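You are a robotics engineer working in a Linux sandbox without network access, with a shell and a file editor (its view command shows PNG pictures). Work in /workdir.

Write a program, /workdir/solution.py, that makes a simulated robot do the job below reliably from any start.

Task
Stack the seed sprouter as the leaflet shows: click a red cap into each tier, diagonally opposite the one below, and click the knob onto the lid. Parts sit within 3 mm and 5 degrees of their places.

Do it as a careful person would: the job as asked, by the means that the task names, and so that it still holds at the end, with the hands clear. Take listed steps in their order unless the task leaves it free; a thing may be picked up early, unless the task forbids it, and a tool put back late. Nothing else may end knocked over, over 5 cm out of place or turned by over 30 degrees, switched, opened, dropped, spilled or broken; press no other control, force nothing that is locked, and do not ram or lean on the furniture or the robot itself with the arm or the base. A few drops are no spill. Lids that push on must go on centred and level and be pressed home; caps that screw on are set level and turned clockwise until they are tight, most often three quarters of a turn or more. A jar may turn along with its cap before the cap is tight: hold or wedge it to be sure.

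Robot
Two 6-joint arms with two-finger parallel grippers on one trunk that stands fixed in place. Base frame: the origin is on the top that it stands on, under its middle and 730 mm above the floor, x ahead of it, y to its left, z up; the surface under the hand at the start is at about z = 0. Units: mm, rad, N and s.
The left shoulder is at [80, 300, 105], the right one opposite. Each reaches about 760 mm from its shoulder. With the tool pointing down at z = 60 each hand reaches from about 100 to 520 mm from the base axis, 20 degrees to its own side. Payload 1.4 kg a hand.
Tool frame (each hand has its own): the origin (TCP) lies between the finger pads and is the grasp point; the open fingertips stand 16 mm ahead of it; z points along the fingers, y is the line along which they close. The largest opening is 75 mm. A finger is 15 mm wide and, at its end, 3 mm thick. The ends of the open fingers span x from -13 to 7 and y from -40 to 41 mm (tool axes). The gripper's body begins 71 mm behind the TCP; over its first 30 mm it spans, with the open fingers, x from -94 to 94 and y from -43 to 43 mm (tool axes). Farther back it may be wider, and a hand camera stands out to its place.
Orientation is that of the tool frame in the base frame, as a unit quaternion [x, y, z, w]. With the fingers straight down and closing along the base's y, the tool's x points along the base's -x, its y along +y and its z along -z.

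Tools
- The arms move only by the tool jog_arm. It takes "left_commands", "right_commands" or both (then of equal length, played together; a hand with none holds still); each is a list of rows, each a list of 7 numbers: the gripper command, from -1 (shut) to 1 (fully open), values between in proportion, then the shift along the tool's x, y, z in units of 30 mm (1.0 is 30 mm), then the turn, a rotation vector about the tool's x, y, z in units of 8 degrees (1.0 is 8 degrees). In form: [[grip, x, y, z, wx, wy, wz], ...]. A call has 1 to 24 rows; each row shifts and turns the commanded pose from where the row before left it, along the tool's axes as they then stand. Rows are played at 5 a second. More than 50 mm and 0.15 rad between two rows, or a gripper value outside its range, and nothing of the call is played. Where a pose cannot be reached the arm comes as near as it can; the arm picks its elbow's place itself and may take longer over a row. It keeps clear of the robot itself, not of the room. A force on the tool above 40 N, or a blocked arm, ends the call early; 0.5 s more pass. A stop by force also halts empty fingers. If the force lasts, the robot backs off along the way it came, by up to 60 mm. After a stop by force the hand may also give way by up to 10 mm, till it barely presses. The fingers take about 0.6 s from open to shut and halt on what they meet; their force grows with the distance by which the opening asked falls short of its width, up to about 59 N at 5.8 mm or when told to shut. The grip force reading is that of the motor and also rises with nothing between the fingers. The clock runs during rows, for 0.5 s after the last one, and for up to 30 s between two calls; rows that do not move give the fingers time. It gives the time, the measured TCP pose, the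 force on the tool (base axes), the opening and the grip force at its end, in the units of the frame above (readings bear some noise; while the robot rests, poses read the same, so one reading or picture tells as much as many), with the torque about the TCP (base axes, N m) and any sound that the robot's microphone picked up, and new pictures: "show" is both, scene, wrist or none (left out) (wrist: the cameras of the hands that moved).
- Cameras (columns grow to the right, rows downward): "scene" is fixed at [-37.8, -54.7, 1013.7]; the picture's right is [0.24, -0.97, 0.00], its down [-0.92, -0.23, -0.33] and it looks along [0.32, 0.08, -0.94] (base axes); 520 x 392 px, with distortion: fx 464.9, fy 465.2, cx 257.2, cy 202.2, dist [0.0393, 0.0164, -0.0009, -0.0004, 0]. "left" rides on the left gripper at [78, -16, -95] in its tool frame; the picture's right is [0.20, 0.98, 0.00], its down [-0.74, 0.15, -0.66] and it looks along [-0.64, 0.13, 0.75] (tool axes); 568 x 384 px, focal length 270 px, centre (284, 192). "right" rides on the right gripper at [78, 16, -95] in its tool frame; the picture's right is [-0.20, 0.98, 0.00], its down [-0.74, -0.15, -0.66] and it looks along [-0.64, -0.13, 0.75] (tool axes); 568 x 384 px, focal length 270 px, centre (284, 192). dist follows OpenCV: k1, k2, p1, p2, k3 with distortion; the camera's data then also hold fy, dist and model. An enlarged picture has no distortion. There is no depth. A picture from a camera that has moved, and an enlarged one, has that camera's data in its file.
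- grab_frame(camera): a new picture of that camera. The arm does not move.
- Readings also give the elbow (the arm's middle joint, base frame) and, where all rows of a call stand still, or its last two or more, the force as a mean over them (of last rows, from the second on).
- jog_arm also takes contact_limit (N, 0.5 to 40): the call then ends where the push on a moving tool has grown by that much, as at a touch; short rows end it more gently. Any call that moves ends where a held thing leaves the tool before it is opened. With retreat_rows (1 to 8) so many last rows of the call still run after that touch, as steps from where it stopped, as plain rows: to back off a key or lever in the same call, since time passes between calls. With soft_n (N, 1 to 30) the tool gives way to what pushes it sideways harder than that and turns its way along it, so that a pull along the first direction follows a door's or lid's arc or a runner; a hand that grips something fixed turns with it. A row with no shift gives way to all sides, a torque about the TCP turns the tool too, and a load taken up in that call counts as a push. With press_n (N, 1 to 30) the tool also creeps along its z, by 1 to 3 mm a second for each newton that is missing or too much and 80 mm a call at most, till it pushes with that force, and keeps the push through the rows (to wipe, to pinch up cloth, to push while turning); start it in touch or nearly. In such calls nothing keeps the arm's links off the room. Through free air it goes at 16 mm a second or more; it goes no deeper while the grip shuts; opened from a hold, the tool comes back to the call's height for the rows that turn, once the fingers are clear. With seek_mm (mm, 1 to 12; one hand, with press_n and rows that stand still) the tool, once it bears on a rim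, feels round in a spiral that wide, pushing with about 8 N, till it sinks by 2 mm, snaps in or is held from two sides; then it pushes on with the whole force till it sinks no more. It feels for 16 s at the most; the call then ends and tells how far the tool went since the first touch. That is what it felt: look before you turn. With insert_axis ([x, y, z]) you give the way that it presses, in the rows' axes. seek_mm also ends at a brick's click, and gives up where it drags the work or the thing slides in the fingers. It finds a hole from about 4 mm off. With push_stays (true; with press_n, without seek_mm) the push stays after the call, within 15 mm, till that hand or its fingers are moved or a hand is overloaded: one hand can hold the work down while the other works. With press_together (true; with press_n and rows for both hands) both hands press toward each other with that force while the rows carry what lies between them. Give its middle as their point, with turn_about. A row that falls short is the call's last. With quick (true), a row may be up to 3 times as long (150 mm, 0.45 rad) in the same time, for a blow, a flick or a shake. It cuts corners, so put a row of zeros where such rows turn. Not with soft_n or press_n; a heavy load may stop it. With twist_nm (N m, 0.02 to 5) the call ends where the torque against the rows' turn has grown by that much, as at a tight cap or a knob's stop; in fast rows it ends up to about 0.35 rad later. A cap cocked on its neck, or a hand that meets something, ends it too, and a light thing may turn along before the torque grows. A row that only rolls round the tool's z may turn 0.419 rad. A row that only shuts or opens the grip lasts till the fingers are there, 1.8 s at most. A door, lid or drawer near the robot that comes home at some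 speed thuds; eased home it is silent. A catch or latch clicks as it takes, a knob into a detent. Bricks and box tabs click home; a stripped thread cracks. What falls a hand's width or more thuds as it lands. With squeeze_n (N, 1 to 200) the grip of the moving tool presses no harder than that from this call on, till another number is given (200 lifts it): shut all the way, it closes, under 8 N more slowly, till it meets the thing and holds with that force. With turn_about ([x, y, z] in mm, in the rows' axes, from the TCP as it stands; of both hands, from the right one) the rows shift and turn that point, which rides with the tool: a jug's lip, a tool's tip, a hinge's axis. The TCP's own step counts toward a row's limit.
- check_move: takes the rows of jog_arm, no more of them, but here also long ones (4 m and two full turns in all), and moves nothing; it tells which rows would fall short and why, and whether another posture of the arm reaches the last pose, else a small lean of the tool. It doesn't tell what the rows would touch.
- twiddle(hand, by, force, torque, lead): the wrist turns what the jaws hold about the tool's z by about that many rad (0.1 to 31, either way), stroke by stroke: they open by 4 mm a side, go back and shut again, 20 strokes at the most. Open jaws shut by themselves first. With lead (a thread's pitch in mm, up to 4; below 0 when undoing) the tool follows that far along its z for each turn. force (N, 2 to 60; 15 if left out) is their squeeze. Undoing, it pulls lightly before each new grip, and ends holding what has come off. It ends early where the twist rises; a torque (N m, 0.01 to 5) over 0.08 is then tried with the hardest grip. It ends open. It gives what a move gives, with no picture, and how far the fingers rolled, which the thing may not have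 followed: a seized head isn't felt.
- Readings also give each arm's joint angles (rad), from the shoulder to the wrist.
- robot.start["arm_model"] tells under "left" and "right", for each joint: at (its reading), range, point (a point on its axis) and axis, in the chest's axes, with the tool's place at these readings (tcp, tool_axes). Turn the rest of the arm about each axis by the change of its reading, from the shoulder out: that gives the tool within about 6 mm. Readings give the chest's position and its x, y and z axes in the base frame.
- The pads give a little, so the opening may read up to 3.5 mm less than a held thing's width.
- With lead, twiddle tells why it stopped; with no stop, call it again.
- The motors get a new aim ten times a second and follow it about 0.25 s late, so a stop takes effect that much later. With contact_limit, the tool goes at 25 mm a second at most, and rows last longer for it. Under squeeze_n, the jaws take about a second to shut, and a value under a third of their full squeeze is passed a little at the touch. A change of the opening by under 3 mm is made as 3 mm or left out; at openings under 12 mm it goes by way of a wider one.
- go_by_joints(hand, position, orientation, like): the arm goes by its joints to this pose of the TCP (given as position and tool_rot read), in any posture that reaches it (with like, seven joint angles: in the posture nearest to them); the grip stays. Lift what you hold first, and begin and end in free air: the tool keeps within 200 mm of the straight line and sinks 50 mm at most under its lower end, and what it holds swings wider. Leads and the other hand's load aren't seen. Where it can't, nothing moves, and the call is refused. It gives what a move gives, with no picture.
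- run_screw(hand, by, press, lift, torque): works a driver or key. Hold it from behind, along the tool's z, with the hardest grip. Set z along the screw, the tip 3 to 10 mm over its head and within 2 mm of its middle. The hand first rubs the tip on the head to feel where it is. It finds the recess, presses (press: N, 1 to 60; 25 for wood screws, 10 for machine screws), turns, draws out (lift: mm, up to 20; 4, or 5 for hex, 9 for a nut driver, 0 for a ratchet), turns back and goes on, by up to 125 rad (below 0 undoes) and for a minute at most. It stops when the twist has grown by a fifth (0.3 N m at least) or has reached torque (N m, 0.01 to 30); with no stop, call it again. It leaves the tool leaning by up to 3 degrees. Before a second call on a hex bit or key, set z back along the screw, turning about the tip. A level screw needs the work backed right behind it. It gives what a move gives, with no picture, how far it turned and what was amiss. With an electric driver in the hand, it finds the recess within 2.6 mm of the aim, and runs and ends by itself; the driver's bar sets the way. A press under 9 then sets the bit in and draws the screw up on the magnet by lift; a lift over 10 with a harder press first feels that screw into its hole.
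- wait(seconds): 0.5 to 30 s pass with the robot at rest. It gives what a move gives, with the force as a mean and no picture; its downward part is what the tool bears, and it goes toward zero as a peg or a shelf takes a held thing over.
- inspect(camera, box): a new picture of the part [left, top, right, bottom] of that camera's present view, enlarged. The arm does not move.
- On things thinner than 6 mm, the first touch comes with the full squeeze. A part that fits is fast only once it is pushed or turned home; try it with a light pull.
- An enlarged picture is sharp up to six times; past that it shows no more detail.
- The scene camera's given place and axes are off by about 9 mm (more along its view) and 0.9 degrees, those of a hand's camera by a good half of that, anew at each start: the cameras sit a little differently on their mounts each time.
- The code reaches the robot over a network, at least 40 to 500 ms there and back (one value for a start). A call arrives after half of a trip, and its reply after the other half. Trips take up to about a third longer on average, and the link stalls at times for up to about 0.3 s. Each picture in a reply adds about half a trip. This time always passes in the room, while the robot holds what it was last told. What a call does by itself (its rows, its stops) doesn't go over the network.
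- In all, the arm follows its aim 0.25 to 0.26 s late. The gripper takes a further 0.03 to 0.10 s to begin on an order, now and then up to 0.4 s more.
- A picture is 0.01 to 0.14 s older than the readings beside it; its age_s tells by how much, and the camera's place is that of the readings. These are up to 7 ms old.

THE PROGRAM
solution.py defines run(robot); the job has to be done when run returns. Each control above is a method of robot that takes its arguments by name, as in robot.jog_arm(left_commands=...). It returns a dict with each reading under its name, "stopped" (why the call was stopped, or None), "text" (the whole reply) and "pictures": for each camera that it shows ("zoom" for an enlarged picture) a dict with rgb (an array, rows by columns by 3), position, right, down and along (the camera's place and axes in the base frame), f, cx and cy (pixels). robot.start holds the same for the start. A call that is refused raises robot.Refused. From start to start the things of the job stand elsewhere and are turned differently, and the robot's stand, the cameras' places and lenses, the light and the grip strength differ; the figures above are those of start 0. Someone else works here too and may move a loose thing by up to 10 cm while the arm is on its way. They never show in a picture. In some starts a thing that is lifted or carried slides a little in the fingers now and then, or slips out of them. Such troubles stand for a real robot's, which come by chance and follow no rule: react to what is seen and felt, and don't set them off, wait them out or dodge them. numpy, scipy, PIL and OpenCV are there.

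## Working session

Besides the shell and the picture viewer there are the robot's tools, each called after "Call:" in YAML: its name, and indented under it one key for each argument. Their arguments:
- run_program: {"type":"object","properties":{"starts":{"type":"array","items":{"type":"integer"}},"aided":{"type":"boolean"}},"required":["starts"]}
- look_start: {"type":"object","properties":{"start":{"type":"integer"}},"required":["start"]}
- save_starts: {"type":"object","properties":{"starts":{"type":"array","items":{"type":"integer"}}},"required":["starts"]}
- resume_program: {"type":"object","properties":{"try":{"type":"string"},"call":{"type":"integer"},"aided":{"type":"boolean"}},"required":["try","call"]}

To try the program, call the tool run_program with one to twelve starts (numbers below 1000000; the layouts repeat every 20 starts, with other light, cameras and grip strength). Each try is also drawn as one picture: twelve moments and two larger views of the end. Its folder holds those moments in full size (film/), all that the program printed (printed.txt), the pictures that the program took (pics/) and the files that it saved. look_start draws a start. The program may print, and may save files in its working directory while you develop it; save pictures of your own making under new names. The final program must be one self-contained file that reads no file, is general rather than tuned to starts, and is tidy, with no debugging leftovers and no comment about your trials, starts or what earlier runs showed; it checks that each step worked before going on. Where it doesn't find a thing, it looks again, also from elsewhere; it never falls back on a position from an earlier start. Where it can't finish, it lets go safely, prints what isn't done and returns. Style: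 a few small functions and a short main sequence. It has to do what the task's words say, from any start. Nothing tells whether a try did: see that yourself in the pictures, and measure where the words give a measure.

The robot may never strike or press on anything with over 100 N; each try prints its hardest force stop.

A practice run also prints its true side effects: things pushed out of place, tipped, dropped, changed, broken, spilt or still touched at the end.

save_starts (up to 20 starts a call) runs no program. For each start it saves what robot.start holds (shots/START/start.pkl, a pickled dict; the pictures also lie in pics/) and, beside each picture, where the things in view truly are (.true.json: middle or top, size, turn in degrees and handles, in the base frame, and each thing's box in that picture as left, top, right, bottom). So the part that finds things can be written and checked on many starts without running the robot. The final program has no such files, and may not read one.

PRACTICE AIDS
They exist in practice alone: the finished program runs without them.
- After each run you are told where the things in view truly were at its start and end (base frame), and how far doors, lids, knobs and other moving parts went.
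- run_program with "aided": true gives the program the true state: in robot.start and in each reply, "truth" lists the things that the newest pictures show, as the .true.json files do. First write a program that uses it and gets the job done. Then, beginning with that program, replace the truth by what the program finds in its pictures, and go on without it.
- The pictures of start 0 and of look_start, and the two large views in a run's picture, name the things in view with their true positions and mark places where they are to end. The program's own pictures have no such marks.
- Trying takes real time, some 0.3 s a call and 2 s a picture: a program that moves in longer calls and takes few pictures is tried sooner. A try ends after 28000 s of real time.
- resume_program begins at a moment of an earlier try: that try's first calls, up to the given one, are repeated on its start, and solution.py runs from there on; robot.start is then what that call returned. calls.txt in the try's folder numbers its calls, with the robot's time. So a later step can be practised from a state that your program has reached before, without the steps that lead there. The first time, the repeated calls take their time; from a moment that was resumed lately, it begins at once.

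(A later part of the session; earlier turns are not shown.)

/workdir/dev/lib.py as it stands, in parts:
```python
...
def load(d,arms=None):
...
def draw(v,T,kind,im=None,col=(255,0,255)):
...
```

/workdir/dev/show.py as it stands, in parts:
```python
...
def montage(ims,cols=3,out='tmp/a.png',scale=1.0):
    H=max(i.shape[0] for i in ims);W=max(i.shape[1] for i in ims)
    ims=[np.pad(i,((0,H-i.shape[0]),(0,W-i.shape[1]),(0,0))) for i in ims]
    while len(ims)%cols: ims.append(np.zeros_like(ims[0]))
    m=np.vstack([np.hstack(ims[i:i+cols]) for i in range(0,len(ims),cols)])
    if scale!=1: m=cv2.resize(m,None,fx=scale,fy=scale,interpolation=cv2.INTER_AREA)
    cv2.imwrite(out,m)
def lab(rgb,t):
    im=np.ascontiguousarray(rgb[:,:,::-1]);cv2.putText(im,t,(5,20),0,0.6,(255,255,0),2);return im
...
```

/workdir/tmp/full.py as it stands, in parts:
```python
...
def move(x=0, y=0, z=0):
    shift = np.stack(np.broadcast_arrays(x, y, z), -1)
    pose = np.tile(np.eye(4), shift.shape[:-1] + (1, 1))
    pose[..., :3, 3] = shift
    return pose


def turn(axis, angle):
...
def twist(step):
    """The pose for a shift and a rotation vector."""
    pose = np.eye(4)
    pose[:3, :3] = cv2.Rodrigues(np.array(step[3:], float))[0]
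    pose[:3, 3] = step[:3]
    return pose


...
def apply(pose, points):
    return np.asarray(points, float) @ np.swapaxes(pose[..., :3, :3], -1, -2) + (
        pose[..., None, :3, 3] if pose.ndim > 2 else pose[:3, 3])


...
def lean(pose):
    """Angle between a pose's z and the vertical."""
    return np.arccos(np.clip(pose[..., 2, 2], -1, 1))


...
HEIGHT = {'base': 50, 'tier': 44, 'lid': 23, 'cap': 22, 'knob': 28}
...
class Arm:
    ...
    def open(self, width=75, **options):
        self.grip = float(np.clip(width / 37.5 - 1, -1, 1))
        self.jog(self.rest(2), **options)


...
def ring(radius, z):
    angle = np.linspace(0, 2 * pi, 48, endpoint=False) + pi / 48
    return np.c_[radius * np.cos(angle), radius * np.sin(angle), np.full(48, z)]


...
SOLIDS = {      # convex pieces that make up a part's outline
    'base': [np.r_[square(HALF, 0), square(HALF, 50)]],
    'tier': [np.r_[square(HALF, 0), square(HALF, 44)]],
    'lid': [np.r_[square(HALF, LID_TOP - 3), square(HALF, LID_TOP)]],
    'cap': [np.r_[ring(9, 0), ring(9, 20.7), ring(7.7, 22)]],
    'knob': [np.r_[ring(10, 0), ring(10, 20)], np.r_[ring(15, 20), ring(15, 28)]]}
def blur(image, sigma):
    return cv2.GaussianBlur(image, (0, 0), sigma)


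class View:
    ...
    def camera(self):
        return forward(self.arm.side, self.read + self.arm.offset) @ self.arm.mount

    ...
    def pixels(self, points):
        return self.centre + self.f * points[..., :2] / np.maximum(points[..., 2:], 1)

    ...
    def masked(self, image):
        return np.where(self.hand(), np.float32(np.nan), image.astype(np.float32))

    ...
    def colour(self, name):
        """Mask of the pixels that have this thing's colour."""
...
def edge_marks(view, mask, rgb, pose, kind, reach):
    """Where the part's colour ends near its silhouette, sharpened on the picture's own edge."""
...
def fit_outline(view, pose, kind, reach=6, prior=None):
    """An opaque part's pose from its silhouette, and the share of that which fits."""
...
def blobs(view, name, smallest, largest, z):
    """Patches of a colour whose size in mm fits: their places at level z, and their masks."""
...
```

```bash
cd /workdir; cat src/e_survey.py src/f_look.py
```

```text
# ---------------------------------------------------------------- finding things

def blobs(view, name, smallest, largest, z):
    """Patches of a colour whose size in mm fits: their places at level z, and their masks."""
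    mask = cv2.morphologyEx((view.colour(name) & ~view.hand()).astype(np.uint8), cv2.MORPH_OPEN, np.ones((3, 3)))
    count, labels, stats, centres = cv2.connectedComponentsWithStats(mask)
    places = view.ground(centres + 0.5, z)
    depth = apply(inv(view.camera), places)[:, 2]
    slant = (view.camera[2, 3] - z) / np.maximum(depth, 1)
    size = np.sqrt(stats[:, cv2.CC_STAT_AREA] * np.minimum(1 / slant, 1)) * depth / view.f
    extent = stats[:, 2:4].min(1) * depth / view.f
    return [(places[i], labels == i) for i in range(1, count)
            if smallest < size[i] < largest and extent[i] < 1.6 * largest and on_table(places[i])]


def on_table(place):
    return 50 < place[0] < 640 and abs(place[1]) < 740


def standing(view, pose):
    """Whether a fitted pose is one of a big part that rests on the table or a board."""
    pose = view.camera @ pose
    return on_table(pose[:3, 3]) and -35 < pose[2, 3] < 45 and lean(pose) < radians(20)


def find_tiers(view):
    """Poses of the tiers in a picture, from the stripes that their ribs make."""
    image, half, step = view.brightness(), 360, 1.5
    plane = move(*view.ground(np.array([FRAME[0] / 2, FRAME[1] / 3]), BOARD + RIB_Z))
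    flat = view.rectify(image, inv(view.camera) @ plane, half, step)
    down, right = np.gradient(np.nan_to_num(blur(flat, 0.8) - blur(flat, 2)))
    slope = (right + 1j * down) ** 2 / (right ** 2 + down ** 2 + 2)
    stripes = blur(slope.real, 16) + 1j * blur(slope.imag, 16)
    strength, found = np.abs(stripes), []
    for row, column in np.argwhere((strength > 0.2) & (strength == ndimage.maximum_filter(strength, 61))):
        guess = plane @ move(column * step - half, row * step - half, -RIB_Z) @ turn('z', (np.angle(stripes[row, column]) + pi) / 2)
        if on_table(guess[:3, 3]):
            pose, share = fit_tier(view, align_ribs(view, image, inv(view.camera) @ guess), True, image)
            if share > 0.55 and standing(view, pose):
                found.append(('tier', pose, share))
    return found


def find_yellow(view):
    """Poses of the base and the lid in a picture."""
    found = []
    for place, mask in blobs(view, 'base', 85, 185, 25):
        (x, y), _, angle = cv2.minAreaRect(view.ground(np.c_[columns, rows] + 0.5, 28)[:, :2].astype(np.float32))
        guess = inv(view.camera) @ move(x, y) @ turn('z', radians(angle))
        kind, (pose, share) = 'lid', fit_outline(view, guess @ move(z=BOARD), 'lid', 14)
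        if len(hole_marks(view, pose, 4)[0]) < 20:
            kind, (pose, share) = 'base', fit_outline(view, guess, 'base', 14)
        if share > 0.65 and standing(view, pose):
            found.append((kind, pose, share))
    return found


def fingertips(view):
    """Rays to the tips of the open fingers, which are dull and dark."""
    rgb = blur(view.rgb, 1)
    value, chroma = rgb.max(-1), np.ptp(rgb, axis=-1)
    level = np.median(value[view.hand()]) + 35
    labels = cv2.connectedComponents(cv2.morphologyEx(
        ((value < level) & (chroma < 25)).astype(np.uint8), cv2.MORPH_OPEN, np.ones((3, 3))))[1]
    rays = []
    for half in np.split(np.arange(FRAME[0]), 2):
        low = np.bincount(labels[-40:, half].ravel(), minlength=2)[1:].argmax() + 1
        rows, columns = np.nonzero(labels[:, half] == low) if (labels[:, half] == low).any() else ([0], [0])
        top = np.less(rows, np.min(rows) + 5)
        rays.append((np.array([half[columns][top].mean() + 0.5, np.min(rows)]) - view.centre) / view.f)
    return np.array(rays)


# ---------------------------------------------------------------- calibration

TIP_WIDTH = 60
TIPS = np.array([[6.5, -TIP_WIDTH / 2 - 1, 15.5], [6.5, TIP_WIDTH / 2 + 1, 15.5]])


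def like(pose, other, kind):
    """The symmetric twin of a pose that is nearest to another pose."""
    period = {'tier': pi, 'base': pi / 2, 'lid': pi / 2}[kind]
    return pose @ turn('z', period * np.round(heading(inv(pose) @ other) / period))


def calibrate(arms, sights, flat):
    """Fit joint offsets, camera mounts and the parts' poses to (view, pose, part) sightings.

    Parts in flat are known to rest level on the table or a board."""
    parts = list(dict.fromkeys(part for _, _, part in sights))
    starts = np.array([part.pose for part in parts])
    which = [parts.index(part) for _, _, part in sights]
    owner = np.array([arms.index(view.arm) for view, _, _ in sights])
    reads = np.array([view.read for view, _, _ in sights])
    seen = np.array([like(pose, inv(view.camera) @ part.pose, part.kind) for view, pose, part in sights])
    doubt = np.array([(0.3 + (pose[2, 3] / 300) ** 2 * FOCAL / view.f) for view, pose, _ in sights])[:, None]
    level = np.array([[part in flat] for part in parts])
    floors = np.where((starts[:, 2, 3] > BOARD / 2) & [part.kind != 'base' for part in parts], BOARD, 0)
    spread = np.r_[radians([1.5] * 5 + [3]), [6] * 3, radians([0.5] * 3), 1.5, 1.5]

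    def misses(x):
        steps = x[28:].reshape(-1, 6) * np.repeat([1, 0.01], 3)
        poses = starts @ np.array([twist(step) for step in steps])
        found, cameras = [x[:28]], np.zeros_like(seen)
        for i, arm in enumerate(arms):
            errors = x[14 * i:14 * i + 14] * spread
            arm.offset, arm.mount = errors[:6], arm.told_mount @ twist(errors[6:12])
            cameras[owner == i] = move(*errors[12:]) @ forward(arm.side, reads[owner == i] + arm.offset) @ arm.mount
            tips = apply(inv(arm.mount), TIPS)
            found.append((tips[:, :2] - arm.tips * tips[:, 2:]).ravel() / 0.15)
        for part, pose in zip(parts, poses):
            part.pose = pose
        error = inv(poses[which]) @ cameras @ seen
        found.append((np.c_[error[:, :3, 3], 130 * error[:, [2, 0, 1], [1, 2, 0]]] / doubt).ravel())
        found.append((np.c_[poses[:, 2, 3] - floors, 130 * poses[:, :2, 2]] * level / 0.2).ravel())
        return np.concatenate(found)

    x = np.concatenate([np.r_[arm.offset, untwist(inv(arm.told_mount) @ arm.mount), 0, 0] / spread for arm in arms])
    x = np.r_[x, np.zeros(6 * len(parts))]
    for scale in (100, 10, 4, 2, 2, 2):
        miss = misses(x)
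        slope = np.array([misses(x + step) - miss for step in 1e-4 * np.eye(len(x))]) / 1e-4
        weighted = slope / np.where(np.arange(len(miss)) < 28, 1, 1 + (miss / scale) ** 2)
        x -= np.linalg.solve(weighted @ slope.T, weighted @ miss)
    misses(x)


# ---------------------------------------------------------------- mapping

def map_points():
    x, y = np.meshgrid(*[np.arange(n) * CELL + o for n, o in zip(MAP_SHAPE, MAP_ORIGIN)], indexing='ij')
    return np.stack([x, y, 0 * x], -1).astype(float)


def map_floor(world, views):
    """Let the pictures vote on which spots are table, board or leaflet."""
    points = map_points()
    for view in views:
        camera = view.camera
        hidden = view.hand() | view.cover([apply(inv(camera) @ part.pose, piece * [1.05, 1.05, 1])
                                           for part in world.parts for piece in SOLIDS[part.kind]])
        weight = (200 / norm(points - camera[:3, 3], axis=-1)) ** 4
        for i, (name, z) in enumerate((('table', 0), ('board', BOARD), ('knob', 0))):
            mask = (view.colour(name) & ~hidden).astype(np.float32)
            world.votes[..., i] += weight * np.nan_to_num(view.sample(mask, view.pixels(apply(inv(camera), points + [0, 0, z]))))
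    table, board, _ = np.moveaxis(blur(world.votes, 0.7), -1, 0)
    world.heights = BOARD * (board > 0.7 * table)


def find_leaflet(world):
    """Foot line and ends of the leaflet: the wide white patch that hides the far table."""
    table, board, paper = np.moveaxis(world.votes, -1, 0)
    x, y, _ = np.moveaxis(map_points(), -1, 0)
    white = cv2.morphologyEx(((paper > 3 * (table + board)) & (x > 300)).astype(np.uint8), cv2.MORPH_OPEN, np.ones((5, 5)))
    _, labels, stats, _ = cv2.connectedComponentsWithStats(white)
    if len(stats) > 1 and stats[1:, cv2.CC_STAT_WIDTH].max() * CELL > 300:
        sheet = labels == 1 + stats[1:, cv2.CC_STAT_WIDTH].argmax()
        foot = x[sheet].min()
        front = y[sheet & (x < foot + 25)]
        world.leaflet = (foot - 3, front.min() - 3, front.max() + 3)


def hides(world, view, place, parts=()):
    """Whether the leaflet or one of these parts is on the line of sight to a place."""
    line = np.linspace(place, view.camera[:3, 3], 60)
    return world.leaflet_distance(line).min() < 4 or any(
        prism(np.abs(apply(inv(p.pose), line)[:, :2]).max(1) - HALF, apply(inv(p.pose), line)[:, 2], HEIGHT[p.kind]).min() < 2
        for p in parts)


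def find_small(world, views, kind):
    """Places of caps or of the knob on which the pictures agree, the surest first."""
    big = [p for p in world.parts if p.kind not in ROUND]
    sizes, z = ((11, 28) if kind == 'cap' else (20, 40)), BOARD + 7
    seen = [(place, view) for view in views for place, _ in blobs(view, kind, *sizes, z)
            if not hides(world, view, place, big if kind == 'knob' else ()) and world.distance(place, world.parts) > 0]
    found = []
    while seen:
        places = np.array([place for place, _ in seen])
        weights = np.array([(300 / norm(place - view.camera[:3, 3])) ** 4 for place, view in seen])
        near = norm(places[:, None] - places, axis=-1) < 17
        group = near[(near @ weights).argmax()]
        found.append((group.sum(), np.average(places[group], 0, weights[group])))
        seen = [s for s, taken in zip(seen, group) if not taken]
    return sorted(found, key=lambda f: -f[0])


def gather(world, views):
    """Sightings of the big parts in these pictures; the parts join the world."""
    found = [(kind, view, pose, share / norm(pose[:3, 3]) ** 2) for view in views
             for kind, pose, share in find_tiers(view) + find_yellow(view)]
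    sights = []
    for kind, view, pose, _ in sorted(found, key=lambda f: -f[3]):
        placed = view.camera @ pose
        near = [p for p in world.parts if p.kind not in ROUND and norm(p.pose[:2, 3] - placed[:2, 3]) < 95]
        if not near and len(world.loose(kind)) < NEEDED[kind]:
            near = [Part(kind, placed)]
            world.parts += near
        if near and near[0].kind == kind and norm(pose[:3, 3]) < 520:
            sights.append((view, pose, near[0]))
    return sights


# ---------------------------------------------------------------- looking

def photograph(arm, points=None, margin=12):
    """A picture of the whole view, or enlarged to show these points."""
    low, size = np.zeros(2), FRAME
    if points is not None:
        seen = apply(inv(arm.tool @ arm.mount), points)
        pixels = FRAME / 2 + FOCAL * seen[:, :2] / seen[:, 2:]
        size = FRAME * np.clip(((np.ptp(pixels, axis=0) + 2 * margin * FOCAL / seen[:, 2].mean()) / FRAME).max(), 0.2, 1)
        low = np.clip((pixels.min(0) + pixels.max(0) - size) / 2, 0, FRAME - size)
    return View(arm, arm.robot.inspect(camera=arm.name, box=np.r_[low, low + size].astype(int).tolist())['pictures']['zoom'])


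def corners(part):
    return apply(part.pose, np.concatenate(SOLIDS[part.kind]))


def viewpoints(arm, place, distances, row=95):
    """Joints from which the camera has a free and steep view of a place, and the directions toward it."""
    yaw, tilt, sway, distance = grid(radians(np.arange(0, 360, 15)), radians(np.arange(-30, 41, 10)), radians([-15, 0, 15]), distances)
    tools = pointing_down(yaw, tilt) @ turn('x', sway)
    ray = arm.mount[:3, :3] @ [0, (row - FRAME[1] / 2) / FOCAL, 1]
    rays = tools[:, :3, :3] @ (ray / norm(ray))
    tools[:, :3, 3] = place - rays * distance[:, None] - tools[:, :3, :3] @ arm.mount[:3, 3]
    good = arm.reachable(tools, 0.08) & (rays[:, 2] < -0.6)
    joints, rays, distance = inverse(arm.side, tools[good]), rays[good], distance[good]
    sight = place - rays[:, None] * (np.linspace(0.25, 1, 12) * distance[:, None])[..., None]
    hidden = [p for p in arm.world.parts if norm(p.middle - place) < 30 or p is arm.held]
    good = (arm.room(joints) > MARGIN + 4) & (arm.world.distance(sight, hidden).min(1) > 8) if len(joints) else []
    return joints[good], rays[good]


def sweep(arm, swings, shape):
    """Pictures from high up, as the arm swings round."""
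    views = []
    for swing in swings:
        arm.travel(np.r_[swing, shape])
        views.append(photograph(arm))
    return views


def overview(arm):
    """Sweep over the arm's half of the table, out and back."""
    arm.grip = -1.
    views = sweep(arm, (-0.9, -0.45, -0.05, 0.35, 0.75, 1.15), (-0.25, 1.82, 1.38, 1.95, -1.8))
    views += sweep(arm, (0.45, -0.05, -0.55, -1.05), (0, 1.6, 1.38, 1.15, 1.8))
    return views


def study(arm, parts):
    """Sightings of big parts from very different postures, and of the arm's own fingertips."""
    sights, used, tips = [], [], []
    for part in parts:
        joints = viewpoints(arm, part.middle - [0, 0, 10], (190, 240, 290))[0]
        for turn_number in range(4 if len(joints) else 0):
            novelty = norm((joints[:, None] - np.array(used[-6:] or [arm.joints])) * [1, 1, 1, 1, 1.5, 0.5], axis=-1).min(1)
            used.append(joints[novelty.argmax()])
            arm.travel(used[-1])
            view = photograph(arm, corners(part), 20)
            pose, share = fit_big(view, part)
            if share > 0.6:
                sights.append((view, pose, part))
    return sights


def fit_big(view, part):
    """Refine a big part's rough pose in a picture."""
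    guess = inv(view.camera) @ part.pose
    if part.kind == 'tier':
        image = view.brightness()
        return fit_tier(view, align_ribs(view, image, guess), True, image)
    return fit_outline(view, guess, part.kind, 12)


def know_own_hand(arm, views):
    """Set the white balance by the grey fingers and note where their tips show."""
    grey = np.median([np.median(view.raw[view.hand()], 0) for view in views], 0)
    arm.balance = np.float32(grey.mean() / grey)
    arm.open(TIP_WIDTH)
    tips = []
    for swing in (0.1, 0.35, 0.6):
        arm.travel(np.array([swing, -0.1, 1.8, 1.38, 1.3, 0.9]))
        tips.append(fingertips(photograph(arm, apply(arm.tool, TIPS), 22)))
    arm.tips = np.median(tips, 0)


def survey(world, arms):
    """Find everything and calibrate both arms on the big parts."""
    views = []
    for arm in arms:
        arm.travel(PARKED)
    for arm in arms:
        own = overview(arm)
        know_own_hand(arm, own)
        arm.travel(PARKED)
        views += own
    sights = gather(world, views)
    calibrate(arms, sights, world.loose('base'))
    flat = [p for p in world.parts if lean(p.pose) < radians(3)]
    calibrate(arms, sights, flat)
    map_floor(world, views)
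    find_leaflet(world)
    world.surveyed = True
    for arm in arms:
        arm.grip = -1.
        sights += study(arm, sorted(flat, key=lambda p: norm(p.pose[:2, 3] - [60, 300 * arm.side]))[:3])
        calibrate(arms, sights, flat)
        arm.travel(PARKED)
    world.votes[:] = 0
    map_floor(world, views)
    find_leaflet(world)
    for kind in ROUND:
        world.parts += [Part(kind, move(*place[:2], 5)) for _, place in find_small(world, views, kind)[:NEEDED[kind]]]
    return sights
```

```bash
cd /workdir; cat dev/dbg.py dev/e6.py dev/lib.py dev/mk.sh dev/sh.py
```

```text
import pickle,time
LOG=[];TAG=['']
_photograph=photograph
def photograph(arm,points=None,margin=12):
    return _photograph(arm,points,margin)
class Spy:
    def __init__(s,robot): s.robot=robot;s.start=robot.start;s.Refused=robot.Refused;s.calls=0;s.arms={};s.truth=robot.start.get('truth');s.last=robot.start
    def __getattr__(s,n):
        def f(**k):
            s.calls+=1;r=getattr(s.robot,n)(**k)
            if r.get('truth'): s.truth=r['truth']
            if 'time' in r: s.last=r
            if n=='inspect' and k['camera'] in s.arms:
                a=s.arms[k['camera']]
                LOG.append(dict(tag=sys._getframe(3).f_code.co_name+TAG[0],arm=a.name,read=a.read.copy(),width=a.width,pic=r['pictures']['zoom'],truth=r.get('truth'),call=s.calls,
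                    offset=a.offset.copy(),mount=a.mount.copy(),balance=a.balance,tips=a.tips,parts=[(p.kind,p.pose.copy()) for p in a.world.parts],held=a.held and (a.held.kind,a.hold.copy())))
            if r.get('stopped'): print('  [call',s.calls,n,'stopped:',r['stopped'],']')
            return r
        return f
import sys
def save(): pickle.dump(LOG,open('log.pkl','wb'))
NAMES={'sprouter base':'base','sprouting tier':'tier','sprouter lid':'lid','siphon cap':'cap','sprouter knob':'knob'}
def truth_of(robot,part):
    c=[t for t in (robot.truth or []) if NAMES.get(t['name'])==part.kind]
    return min(c,key=lambda t:norm(part.middle-t['centre'])) if c else None
def dump_state(name,robot,world,arms):
    pickle.dump(dict(calls=robot.calls,parts=[dict(p.__dict__) for p in world.parts],world={k:v for k,v in world.__dict__.items() if k in('surveyed','leaflet','votes','heights')},
      arms=[{k:(world.parts.index(v) if k=='held' and v else v) for k,v in a.__dict__.items() if k not in('robot','world','reply')} for a in arms]),open(name,'wb'))
    print('state',name,'at call',robot.calls)
def load_state(name,robot,world,arms):
    S=pickle.load(open(name,'rb'));world.__dict__.update(S['world']);robot.calls=S['calls']
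    for d in S['parts']:
        p=Part(d['kind'],d['pose']);p.__dict__.update(d);world.parts.append(p)
    for a,d in zip(arms,S['arms']):
        a.__dict__.update(d)
        if a.held is not None: a.held=world.parts[a.held]
def run(robot):
    np.set_printoptions(precision=1,suppress=True,linewidth=200)
    robot=Spy(robot);world=World();arms=[Arm(robot,n,world) for n in SIDES];robot.arms={a.name:a for a in arms}
    try:
        S=survey(world,arms)
        dump_state('s0.pkl',robot,world,arms)
        print('leaflet',np.array(world.leaflet))
        for a in arms: print(np.degrees(a.offset),untwist(inv(a.told_mount)@a.mount)*np.repeat([1,57.3],3))
        print(' | '.join(f"{p.kind} {p.middle-truth_of(robot,p)['centre']}" for p in world.parts))
        for a in arms:
            a.open(50)
            for p in world.parts:
                if p.kind in ROUND and (p.pose[1,3]>-100)==(a.side>0):
                    J,R=viewpoints(a,p.middle,(150,180))
                    for ang in (0,2.1,4.2):
                        a.travel(J[(R@[np.cos(ang),np.sin(ang),-0.8]).argmax()]);TAG[0]='_'+p.kind
                        photograph(a,corners(p),18)
            a.travel(PARKED)
    finally: save()
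import sys,pickle,glob,os
sys.path+=['/workdir/dev']
src=''.join(open(f).read() for f in sorted(glob.glob('/workdir/src/*.py')))
open('/workdir/tmp/full.py','w').write(src)
exec(compile(src,'/workdir/tmp/full.py','exec'))
from show import montage,lab
np.set_printoptions(precision=2,suppress=True,linewidth=200)
def nominal_mount(side):
    import kin;return kin.cam_nom('left' if side>0 else 'right')
class FakeArm:
    def __init__(s,name):
        s.name=name;s.side=SIDES[name];s.offset=np.zeros(6);s.mount=s.told_mount=nominal_mount(s.side);s.balance=np.ones(3,np.float32);s.held=None
def load(d,arms=None):
    L=pickle.load(open(d+'/log.pkl','rb'));arms=arms or {n:FakeArm(n) for n in SIDES};V=[]
    for e in L:
        if 'pic' not in e: continue
        a=arms[e['arm']];a.read=e['read'];a.width=e['width']
        if 'offset' in e:
            a=FakeArm(e['arm']);a.__dict__.update({k:e[k] for k in('read','width','offset','mount','balance','tips')})
        v=View(a,e['pic']);v.tag=e['tag'];v.e=e;V.append(v)
    return L,arms,V
def draw(v,T,kind,im=None,col=(255,0,255)):
    im=np.ascontiguousarray(v.raw[:,:,::-1]) if im is None else im
    if kind=='tier':
        for y in range(-48,49,8):
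            for x in (-48,16 if y in GAP_ROWS else 48):
                p=v.pixels(apply(T,[x,y,RIB_Z]))-.5;cv2.circle(im,tuple(int(k) for k in np.clip(p,-3e3,3e3)*8),6,col,-1,cv2.LINE_AA,3)
    for p in outline(v,T,kind)[1]-.5: cv2.circle(im,tuple(int(k) for k in np.clip(p,-3e3,3e3)*8),4,col,-1,cv2.LINE_AA,3)
    return im
#!/bin/bash
cd /workdir; cat src/*.py dev/dbg.py "$@" > solution.py; python3 -m py_compile solution.py
import pickle,sys,cv2,numpy as np
from show import montage,lab
if __name__=='__main__':
    log=pickle.load(open(sys.argv[1]+'/log.pkl','rb'))
    want=sys.argv[2].split(',') if len(sys.argv)>2 and sys.argv[2]!='all' else None
    ims=[lab(e['pic']['rgb'],f"{i} {e['arm'][0]} {e['tag']}") for i,e in enumerate(log) if 'pic' in e and (want is None or str(i) in want or any(e['tag'].startswith(w) for w in want))]
    montage(ims,int(sys.argv[3]) if len(sys.argv)>3 else 3,scale=float(sys.argv[4]) if len(sys.argv)>4 else 1)
```

View /workdir/start0/pics/000_scene.png

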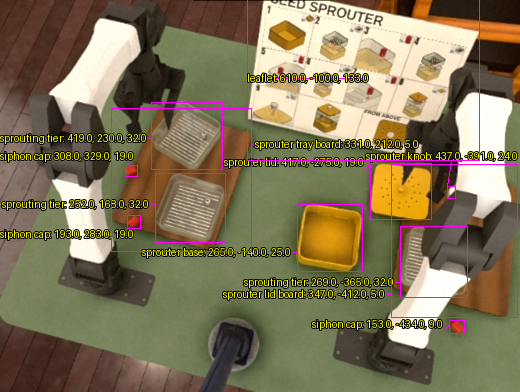

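```bash
cd /workdir; cat dev/e7.py; cat dev/show.py; ls runs/014_start54 runs/014_start54/pics | head -30; cat runs/014_start54/printed.txt; python3 - <<'E'
import json,glob
f=sorted(glob.glob('shots/0/pics/*true.json'))
print(f)
print(open(f[0]).read()[:1500])
E
```

```text
def run(robot):
    np.set_printoptions(precision=2,suppress=True,linewidth=200)
    world=World();arms=[Arm(robot,n,world) for n in SIDES];rng=np.random.default_rng(0);out=[]
    for a in arms: a.travel(PARKED)
    for a in arms:
        a.travel(np.array([0,-0.3,1.8,1.0,1.57,0]));n=0
        while n<130:
            q=rng.uniform([-1.5,-1.4,1.5,-0.5,0.9,-2],[1.7,0.6,3,1.5,2.25,2]);T=forward(a.side,q)
            if not(20<T[2,3]<260 and T[2,2]<-0.6) or min(np.hypot(T[0,3]-60,T[1,3]-300*a.side),np.hypot(T[0,3],T[1,3]))>170: continue
            Q=np.linspace(a.aim,q,25);P=forward(a.side,Q)
            rows=[[1.,*(untwist(d)/np.repeat([30,radians(8)],3)).tolist()] for d in inv(P[:-1])@P[1:]]
            n+=1
            try: r=robot.check_move(**{a.name+'_commands':rows})
            except robot.Refused as e: print('ref',e);continue
            out.append((a.name,Q,r['text']))
            if len(out)<4: print(q,r['text'][:500])
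        a.travel(PARKED)
    pickle.dump(out,open('chk.pkl','wb'))
import pickle,sys,cv2,numpy as np
def montage(ims,cols=3,out='tmp/a.png',scale=1.0):
    H=max(i.shape[0] for i in ims);W=max(i.shape[1] for i in ims)
    ims=[np.pad(i,((0,H-i.shape[0]),(0,W-i.shape[1]),(0,0))) for i in ims]
    while len(ims)%cols: ims.append(np.zeros_like(ims[0]))
    m=np.vstack([np.hstack(ims[i:i+cols]) for i in range(0,len(ims),cols)])
    if scale!=1: m=cv2.resize(m,None,fx=scale,fy=scale,interpolation=cv2.INTER_AREA)
    cv2.imwrite(out,m)
def lab(rgb,t):
    im=np.ascontiguousarray(rgb[:,:,::-1]);cv2.putText(im,t,(5,20),0,0.6,(255,255,0),2);return im
if __name__=='__main__':
    log=pickle.load(open(sys.argv[1]+'/log.pkl','rb'))
    want=sys.argv[2].split(',') if len(sys.argv)>2 else None
    ims=[lab(p['rgb'],t) for t,r in log for c,p in r['pictures'].items() if (want is None and t!='start') or (want and t in want)]
    montage(ims,int(sys.argv[3]) if len(sys.argv)>3 else 3)
runs/014_start54:
calls.txt
film
film.png
log.pkl
pics
printed.txt
s0.pkl
solution.py

runs/014_start54/pics:
000_left.json
000_left.png
000_right.json
000_right.png
000_scene.json
000_scene.png
006_zoom.json
006_zoom.png
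008_zoom.json
008_zoom.png
011_zoom.json
011_zoom.png
013_zoom.json
013_zoom.png
016_zoom.json
016_zoom.png
018_zoom.json
018_zoom.png
022_zoom.json
state s0.pkl at call 140
leaflet [ 513. -219.  141.]
[ 0.5 -0.1 -0.4 -0.1  0.  -0.3] [ 5.3 -0.8  0.2 -0.3  0.2 -0.4]
[-1.  -0.1 -0.2  1.8 -0.8 -1.5] [-1.8 -2.8 -3.3  0.2  0.5  0.2]
tier [-4.4 -3.4  0. ] | tier [ 0.6 -1.1  0. ] | base [-2.3 -3.1  3.3] | tier [ 2.3 -2.3 -0.1] | lid [-5.2 -7.9 -0.4] | cap [-199.2 -778.6   -3. ] | cap [-186.7  -37.3   -3. ] | cap [ 5.5 -0.1 -3. ] | knob [-3.8 -7.   5. ]
['shots/0/pics/000_left.true.json', 'shots/0/pics/000_right.true.json', 'shots/0/pics/000_scene.true.json']
{"time_s": 0.0, "things": [{"name": "sprouter base", "centre": [265.0, -140.0, 25.0], "size": [124.0, 124.0, 50.0], "yaw": 95.0, "tilt": 0, "foot_top_z": [0.0, 50.0]}, {"name": "sprouting tier", "centre": [252.0, 168.0, 32.0], "size": [124.0, 124.0, 44.0], "yaw": -93.0, "tilt": 0, "foot_top_z": [10.0, 54.0]}, {"name": "sprouting tier", "centre": [419.0, 230.0, 32.0], "size": [124.0, 124.0, 44.0], "yaw": -108.0, "tilt": 0, "foot_top_z": [10.0, 54.0], "box": [54, 0, 298, 229]}, {"name": "sprouting tier", "centre": [269.0, -365.0, 32.0], "size": [124.0, 124.0, 44.0], "yaw": -89.0, "tilt": 0, "foot_top_z": [10.0, 54.0]}, {"name": "sprouter lid", "centre": [417.0, -275.0, 19.0], "size": [124.0, 124.0, 23.0], "yaw": 93.0, "tilt": 8, "foot_top_z": [-1.0, 39.0]}, {"name": "siphon cap", "centre": [193.0, 283.0, 19.0], "size": [18.0, 18.0, 22.0], "yaw": -31.0, "tilt": 90, "foot_top_z": [10.0, 28.0]}, {"name": "siphon cap", "centre": [308.0, 329.0, 19.0], "size": [18.0, 18.0, 22.0], "yaw": 138.0, "tilt": 90, "foot_top_z": [10.0, 28.0]}, {"name": "siphon cap", "centre": [153.0, -434.0, 9.0], "size": [18.0, 18.0, 22.0], "yaw": 52.0, "tilt":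 90, "foot_top_z": [0.0, 18.0]}, {"name": "sprouter knob", "centre": [437.0, -391.0, 24.0], "size": [30.0, 30.0, 28.0], "yaw": -68.0, "tilt": 0, "foot_top_z": [10.0, 38.0]}, {"name": "sprouter tray board", "centre": [331.0, 212.0, 5.0], "size": [240.0, 300.0, 10.0], "yaw": -93.0, "tilt": 0, "foot_top_z": [0.0, 10.0], "box": [0, 0, 379, 202]}, {"name": "
```

```bash
cd /workdir; cat > dev/t_knob.py <<'E'
exec(open('/workdir/dev/lib.py').read())
ims=[]
for s in (54,56):
    L,arms,V=load(f'runs/014_start{s}')
    for v in V:
        if v.tag=='run_knob':
            ims.append(lab(v.raw,f'{s}'))
            print(v.f,[t for t in v.e['truth'] if 'knob' in t['name']])
montage(ims,3,scale=0.9)
E
OMP_NUM_THREADS=1 python3 dev/t_knob.py
```

```text
727.6 [{'name': 'sprouter knob', 'centre': [448.0, -127.0, 14.0], 'size': [30.0, 30.0, 28.0], 'yaw': 141.0, 'tilt': 180, 'foot_top_z': [0.0, 28.0]}]
710.7 [{'name': 'sprouter knob', 'centre': [448.0, -127.0, 14.0], 'size': [30.0, 30.0, 28.0], 'yaw': 141.0, 'tilt': 180, 'foot_top_z': [0.0, 28.0]}]
848.2 [{'name': 'sprouter knob', 'centre': [448.0, -127.0, 14.0], 'size': [30.0, 30.0, 28.0], 'yaw': 141.0, 'tilt': 180, 'foot_top_z': [0.0, 28.0]}]
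734.5 [{'name': 'sprouter knob', 'centre': [282.0, -516.0, 14.0], 'size': [30.0, 30.0, 28.0], 'yaw': 166.0, 'tilt': 77, 'foot_top_z': [-10.0, 38.0]}]
763.8 [{'name': 'sprouter knob', 'centre': [282.0, -516.0, 14.0], 'size': [30.0, 30.0, 28.0], 'yaw': 166.0, 'tilt': 77, 'foot_top_z': [-10.0, 38.0]}]
714.0 [{'name': 'sprouter knob', 'centre': [282.0, -516.0, 14.0], 'size': [30.0, 30.0, 28.0], 'yaw': 166.0, 'tilt': 77, 'foot_top_z': [-10.0, 38.0]}]
```

View /workdir/tmp/a.png

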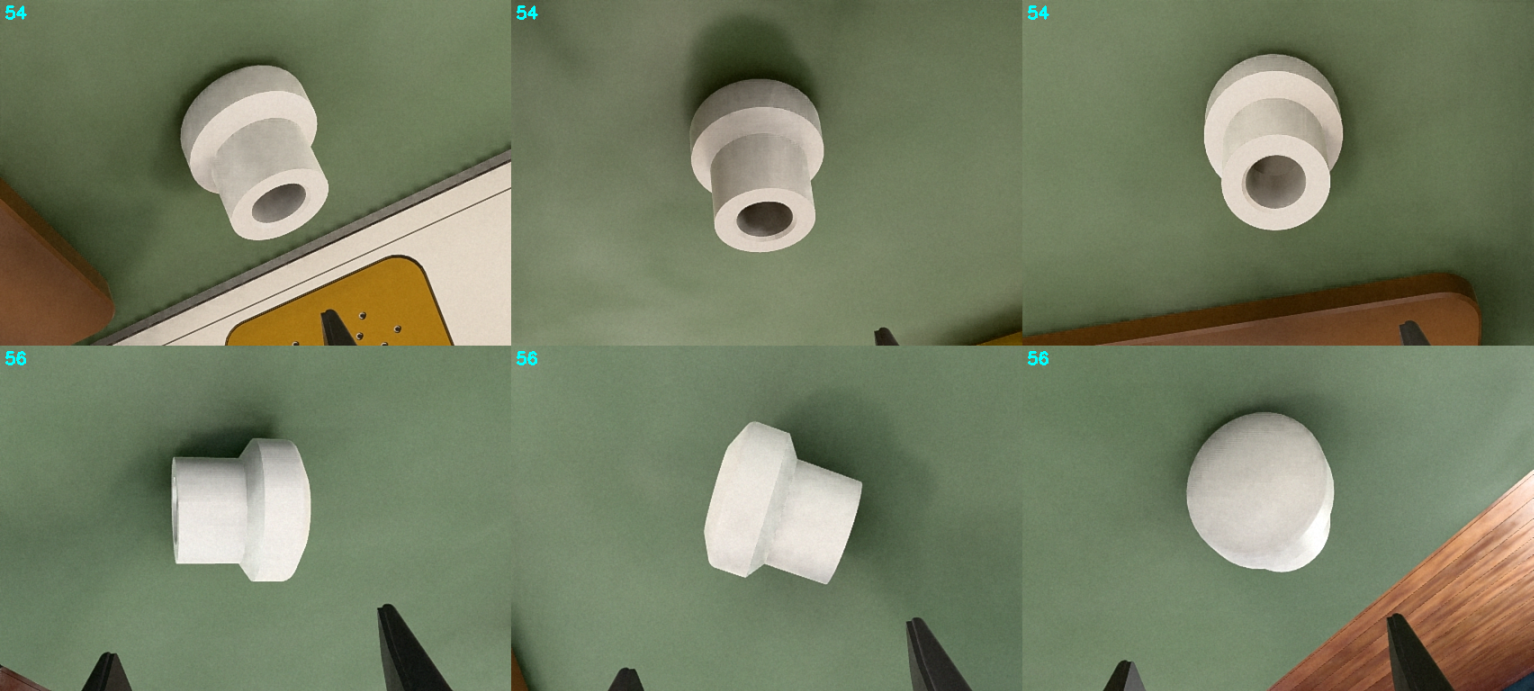

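```bash
cd /workdir; cat > dev/t_knob.py <<'E'
exec(open('/workdir/dev/lib.py').read())
from scipy.optimize import least_squares
def hyp(v,kind,place):
    H=HEIGHT[kind]
    return [move(*place)@turn('z',y)@turn('y',t)@move(z=-H/2) for y,t in [(0,0),(0,pi)]+[(a,pi/2) for a in np.arange(8)*pi/4]]
def setshape(kind,p):
    if kind=='knob': SOLIDS['knob']=[np.r_[ring(p[0],0),ring(p[0],p[1]+1)],np.r_[ring(p[0],p[1]),ring(15,p[2]),ring(15,p[3]),ring(p[4],p[5]),ring(p[6],28)]]
    else: SOLIDS['cap']=[np.r_[ring(9,0),ring(9,p[0]),ring(p[1],p[2])]]
for kind,p0 in (('knob',[11,14,17,25,13,27,8]),('cap',[20,7,22])):
    setshape(kind,p0);F=[]
    for s in (54,56,45):
        L,arms,V=load(f'runs/014_start{s}')
        for v in V:
            if v.tag=='run_'+kind:
                b=blobs(v,kind,*((11,28) if kind=='cap' else (20,40)),12)
                if not b: continue
                place=min(b,key=lambda b:norm(np.argwhere(b[1]).mean(0)-[192,284]))[0]
                T,sh=max((fit_outline(v,inv(v.camera)@h,kind,5) for h in hyp(v,kind,place)),key=lambda r:r[1])
                W=v.camera@T;print(kind,s,round(sh,2),apply(W,[0,0,HEIGHT[kind]/2]),np.degrees(lean(W)).round(1))
                if sh>0.7:F.append((v,T))
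    for it in range(3):
        M=[edge_marks(v,v.masked(v.colour(kind)),v.rgb,T,kind,4)[1] for v,T in F]
        def res(x):
            setshape(kind,x[:len(p0)]);out=[]
            for i,((v,T),m) in enumerate(zip(F,M)):
                P=T@twist(np.r_[x[len(p0)+5*i:][:5]*[1,1,1,.05,.05],0])
                hs=[cv2.convexHull(v.pixels(apply(P,q)).astype(np.float32)) for q in SOLIDS[kind]]
                out+=[max(cv2.pointPolygonTest(h,tuple(q),True) for h in hs)*T[2,3]/v.f for q in m]
            return np.array(out)
        r=least_squares(res,np.r_[p0,np.zeros(5*len(F))]+1,diff_step=None,x_scale=1,loss='soft_l1',f_scale=0.1,jac=lambda x:np.array([(res(x+.02*e)-res(x-.02*e))/.04 for e in np.eye(len(x))]).T,max_nfev=10)
        p0=r.x[:len(p0)];setshape(kind,p0);print(kind,p0,np.std(r.fun))
        F=[(v,fit_outline(v,T,kind,2)[0]) for v,T in F]
    montage([draw(v,T,kind)[40:340,120:450] for v,T in F][:12],6,f'tmp/{kind}.png',0.8)
E
OMP_NUM_THREADS=1 timeout 550 python3 dev/t_knob.py
```

```text
knob 54 0.56 [ 450.42 -129.7    14.11] 178.5
knob 54 0.53 [ 446.17 -134.44   22.09] 121.8
knob 54 0.66 [ 443.82 -132.01   15.57] 177.2
knob 56 0.71 [ 289.05 -518.93   14.95] 79.6
knob 56 0.91 [ 283.14 -516.53   16.9 ] 77.9
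knob 56 0.78 [ 284.82 -518.79   16.41] 77.3
knob [10.88 14.17 17.55 24.69 14.28 25.64  9.72] 0.3101496184801058
knob [10.84 14.1  17.37 24.59 13.91 25.64  9.47] 0.34885319626520295
knob [10.7  13.96 17.35 24.85 13.72 25.58 10.08] 0.3991997146359934
cap 54 0.78 [167.49 365.12  13.07] 91.1
cap 54 0.96 [168.24 362.86  13.39] 90.8
cap 54 1.0 [168.25 364.48  13.58] 91.7
cap 54 1.0 [362.28 403.22  21.09] 90.6
cap 54 1.0 [361.23 400.47  21.37] 90.1
cap 54 1.0 [362.27 402.29  21.01] 89.0
cap 54 0.98 [ 153.96 -375.71   12.24] 89.2
cap 54 1.0 [ 154.06 -373.53   11.63] 89.8
cap 54 0.99 [ 154.19 -374.45   13.01] 88.7
cap 56 0.99 [245.15 446.82  12.49] 91.5
cap 56 0.92 [243.39 447.25  10.12] 90.3
cap 56 0.88 [242.27 444.05  10.24] 89.8
cap 56 0.97 [350.65 439.97  10.49] 92.1
cap 56 0.98 [349.26 436.73  11.78] 90.2
cap 56 0.95 [348.75 437.98  11.37] 90.0
cap 56 0.61 [ 215.44 -403.79  -12.67] 90.9
cap 56 0.99 [ 186.99 -404.78   16.34] 60.3
cap 56 0.76 [ 187.15 -407.59   15.18] 60.1
cap 45 0.88 [164.5  393.22   9.43] 82.7
cap 45 0.76 [161.9  392.58  12.94] 50.4
cap 45 1.0 [159.94 392.81  13.2 ] 90.1
cap 45 0.9 [379.81 403.31  21.58] 89.5
cap 45 1.0 [378.21 401.67  22.41] 90.6
cap 45 1.0 [377.52 404.88  22.  ] 89.6
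cap 45 0.98 [ 149.24 -353.81   12.6 ] 90.2
cap 45 0.99 [ 148.04 -352.4    12.55] 89.6
cap 45 1.0 [ 147.5  -353.05   12.98] 91.1
cap [20.61  4.56 17.53] 0.24396628926569677
cap [20.62  5.68 18.91] 0.24746225976136543
cap [17.93  8.81 20.7 ] 0.23746024473393657
```

View /workdir/tmp/cap.png

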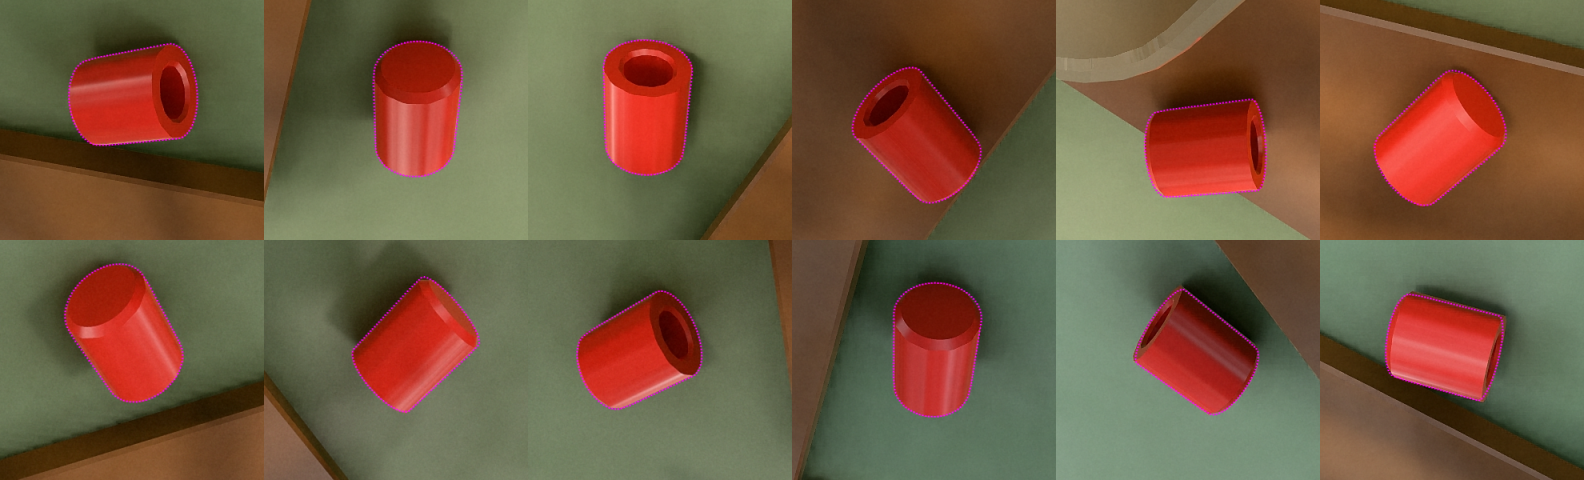

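```bash
cd /workdir; cat > dev/t_k2.py <<'E'
exec(open('/workdir/dev/lib.py').read())
ims=[];A=[];B=[]
for s in (54,56):
    L,arms,V=load(f'runs/014_start{s}')
    for v in V:
        if v.tag=='run_knob':
            rgb=blur(v.rgb,0.7);h,f,val=cv2.split(cv2.cvtColor(rgb,cv2.COLOR_RGB2HSV))
            g=(rgb[...,1]-(rgb[...,0]+rgb[...,2])/2)/(rgb[...,1]+10)
            c=lambda im:np.dstack([im.clip(0,255).astype(np.uint8)]*3)[30:330,130:440]
            ims.append(c(v.colour('knob')*255.));A.append(c(f*600));B.append(c(g*1000))
montage(ims+A+B,6,scale=0.8)
E
OMP_NUM_THREADS=1 python3 dev/t_k2.py
```

```text
(no output)
```

View /workdir/tmp/a.png

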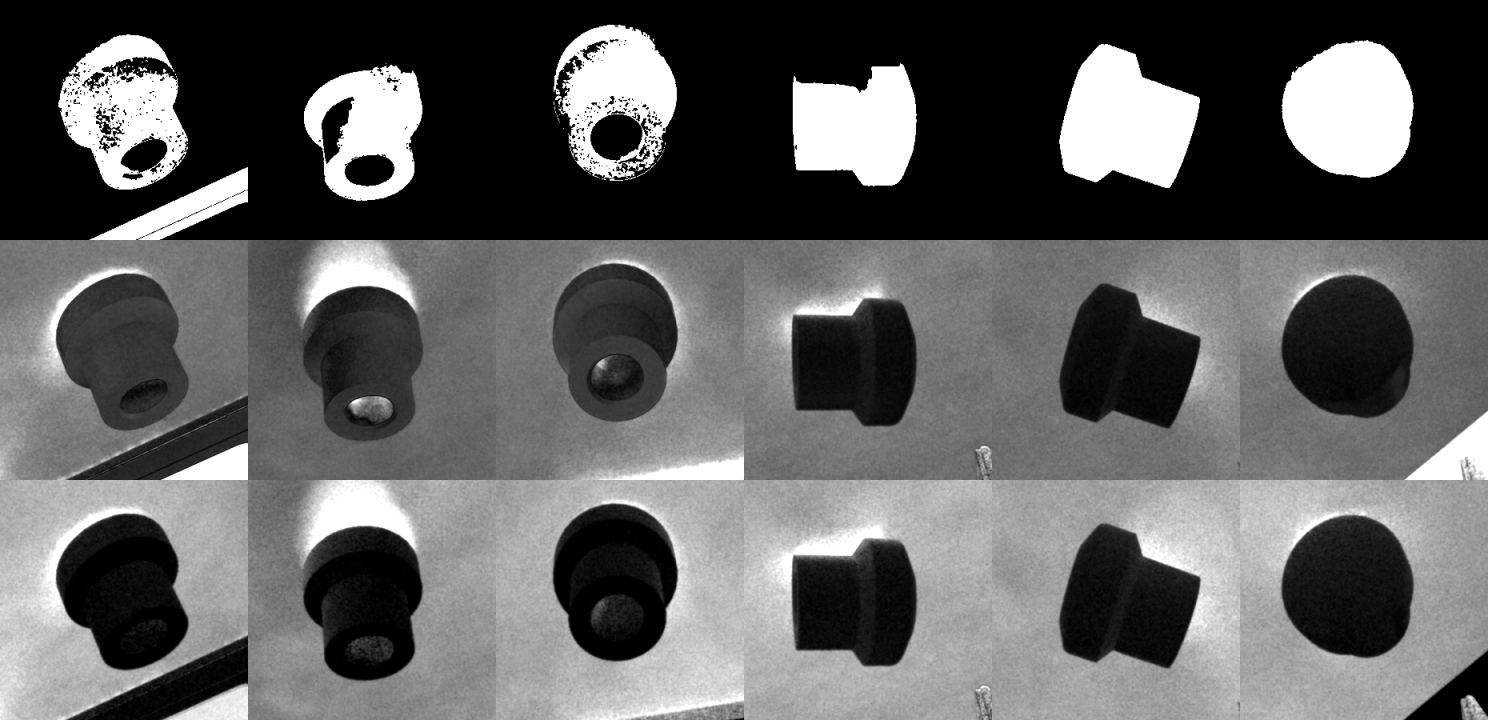

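```bash
cd /workdir; cat dev/t_survey.py; python3 - <<'E'
import pickle,collections
for d in ('011_start40','012_start45','014_start45'):
    L=pickle.load(open(f'/workdir/runs/{d}/log.pkl','rb'))
    print(d,collections.Counter(e['tag'] for e in L),list(L[0].keys()))
E
python3 - <<'E'
import json
for s in range(20):
    t=json.load(open(f'/workdir/shots/{s}/pics/000_scene.true.json'))['things']
    print(s,[(x['centre'][:2],x['yaw']) for x in t if 'board' in x['name'] or 'leaflet' in x['name']])
E
```

```text
exec(open('/workdir/dev/lib.py').read())
import time
NAMES={'sprouter base':'base','sprouting tier':'tier','sprouter lid':'lid','siphon cap':'cap','sprouter knob':'knob'}
for d in (sys.argv[1:] or sorted(glob.glob('runs/011_*'))):
    t0=time.time();L,arms,V=load(d);th={(t['name'],tuple(t['centre'])):t for t in L[5]['truth']+L[15]['truth'] }.values()
    for a in arms.values():
        c=np.median([np.median(v.raw[v.hand()],0) for v in V if v.arm is a and v.f<300],0);a.balance=(c.mean()/c).astype(np.float32)
        a.tips=fingertips([v for v in V if v.arm is a and v.tag=='fing'][0])
    V=[v for v in V if v.f<300];w=World();A=list(arms.values())
    S=gather(w,V);t1=time.time()
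    calibrate(A,S,w.loose('base'))
    calibrate(A,S,[p for p in w.parts if lean(p.pose)<radians(3)]);t2=time.time()
    map_floor(w,V);find_leaflet(w)
    print(d,'t %.1f %.1f %.1f'%(t1-t0,t2-t1,time.time()-t2),'leaflet',np.array(w.leaflet),[(t['centre'][0]-96,t['centre'][1]-210,t['centre'][1]+210) for t in th if t['name']=='leaflet'])
    if len(sys.argv)>1:
      for a in A: print('  ',np.degrees(a.offset),untwist(inv(nominal_mount(a.side))@a.mount)*np.repeat([1,57.3],3))
    def err(k,m):
        c=[t for t in th if NAMES.get(t['name'])==k]
        t=min(c,key=lambda t:norm(m-t['centre']));return m-t['centre'],t
    o=[]
    for p in w.parts:
        e,t=err(p.kind,p.middle);per=360 if p.kind=='tier' else 90
        o.append(f"{p.kind} n{sum(s[2] is p for s in S)} {e.round(0)} y{(np.degrees(heading(p.pose))-t['yaw']+per/2)%per-per/2:.0f} t{np.degrees(lean(p.pose)):.0f}/{t['tilt']}")
    print('  ',' | '.join(o))
    print('  ',' | '.join(f"{k} n{n} {err(k,m)[0][:2].round(0)}" for k in ROUND for n,m in find_small(w,V,k)[:4 if k=='cap' else 2]))
    im=(255*w.votes/(w.votes.sum(-1,keepdims=True)+1e-4))[::-1,::-1][...,[2,0,1]].astype(np.uint8);cv2.imwrite(f'tmp/map{d[-2:]}.png',im)
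011_start40 Counter({'s0': 2, 's1': 2, 's2': 2, 's3': 2, 's4': 2, 's5': 2, 'r0': 2, 'shut': 2, 'fing': 2, 'r1': 2, 'r2': 2, 'r3': 2}) ['tag', 'arm', 'read', 'width', 'pic', 'truth', 'aim']
012_start45 Counter({'sweep': 20, 'know_own_hand': 6, 'study': 1}) ['tag', 'arm', 'read', 'width', 'pic', 'truth', 'call', 'offset', 'mount', 'balance', 'tips', 'parts', 'held']
014_start45 Counter({'study': 24, 'sweep': 20, 'run_cap': 9, 'know_own_hand': 6, 'run_knob': 3}) ['tag', 'arm', 'read', 'width', 'pic', 'truth', 'call', 'offset', 'mount', 'balance', 'tips', 'parts', 'held']
0 [([331.0, 212.0], -93.0), ([347.0, -412.0], -89.0), ([610.0, -100.0], -90.0)]
1 [([345.0, 200.0], -90.0), ([341.0, -405.0], -94.0), ([610.0, -100.0], -90.0)]
2 [([345.0, 300.0], -90.0), ([347.0, -314.0], -90.0), ([610.0, 0.0], -90.0)]
3 [([345.0, 100.0], -90.0), ([345.0, -500.0], -90.0)]
4 [([560.0, -150.0], -90.0), ([292.0, 145.0], -90.0), ([283.0, -432.0], -82.0)]
5 [([345.0, 300.0], -90.0), ([345.0, -300.0], -90.0), ([612.0, -14.0], -90.0)]
6 [([345.0, 200.0], -90.0), ([345.0, -400.0], -90.0), ([610.0, -100.0], -90.0)]
7 [([550.0, -202.0], -91.0), ([273.0, -481.0], -93.0), ([280.0, 96.0], -90.0)]
8 [([345.0, -300.0], -90.0), ([325.0, 309.0], -78.0), ([610.0, 0.0], -90.0)]
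9 [([342.0, 159.0], -91.0), ([345.0, -450.0], -90.0), ([610.0, -150.0], -90.0)]
10 [([610.0, -200.0], -90.0), ([334.0, 76.0], -92.0), ([321.0, -522.0], -93.0)]
11 [([510.0, -200.0], -90.0), ([245.0, 100.0], -90.0), ([245.0, -500.0], -90.0)]
12 [([345.0, 300.0], -90.0), ([331.0, -294.0], -88.0), ([610.0, 0.0], -90.0)]
13 [([331.0, 226.0], -94.0), ([341.0, -445.0], -93.0), ([606.0, -81.0], -91.0)]
14 [([345.0, 300.0], -90.0), ([345.0, -300.0], -90.0), ([610.0, 0.0], -90.0)]
15 [([339.0, 283.0], -88.0), ([348.0, -306.0], -90.0), ([250.0, -399.0], -90.0), ([610.0, 0.0], -90.0)]
16 [([339.0, 301.0], -89.0), ([342.0, -299.0], -87.0), ([610.0, 0.0], -90.0), ([250.0, -399.0], -90.0)]
17 [([324.0, 135.0], -90.0), ([332.0, -452.0], -88.0)]
18 [([560.0, -200.0], -90.0), ([288.0, 123.0], -94.0), ([301.0, -568.0], -86.0)]
19 [([290.0, 257.0], -88.0), ([315.0, -399.0], -90.0), ([560.0, -50.0], -90.0)]
```

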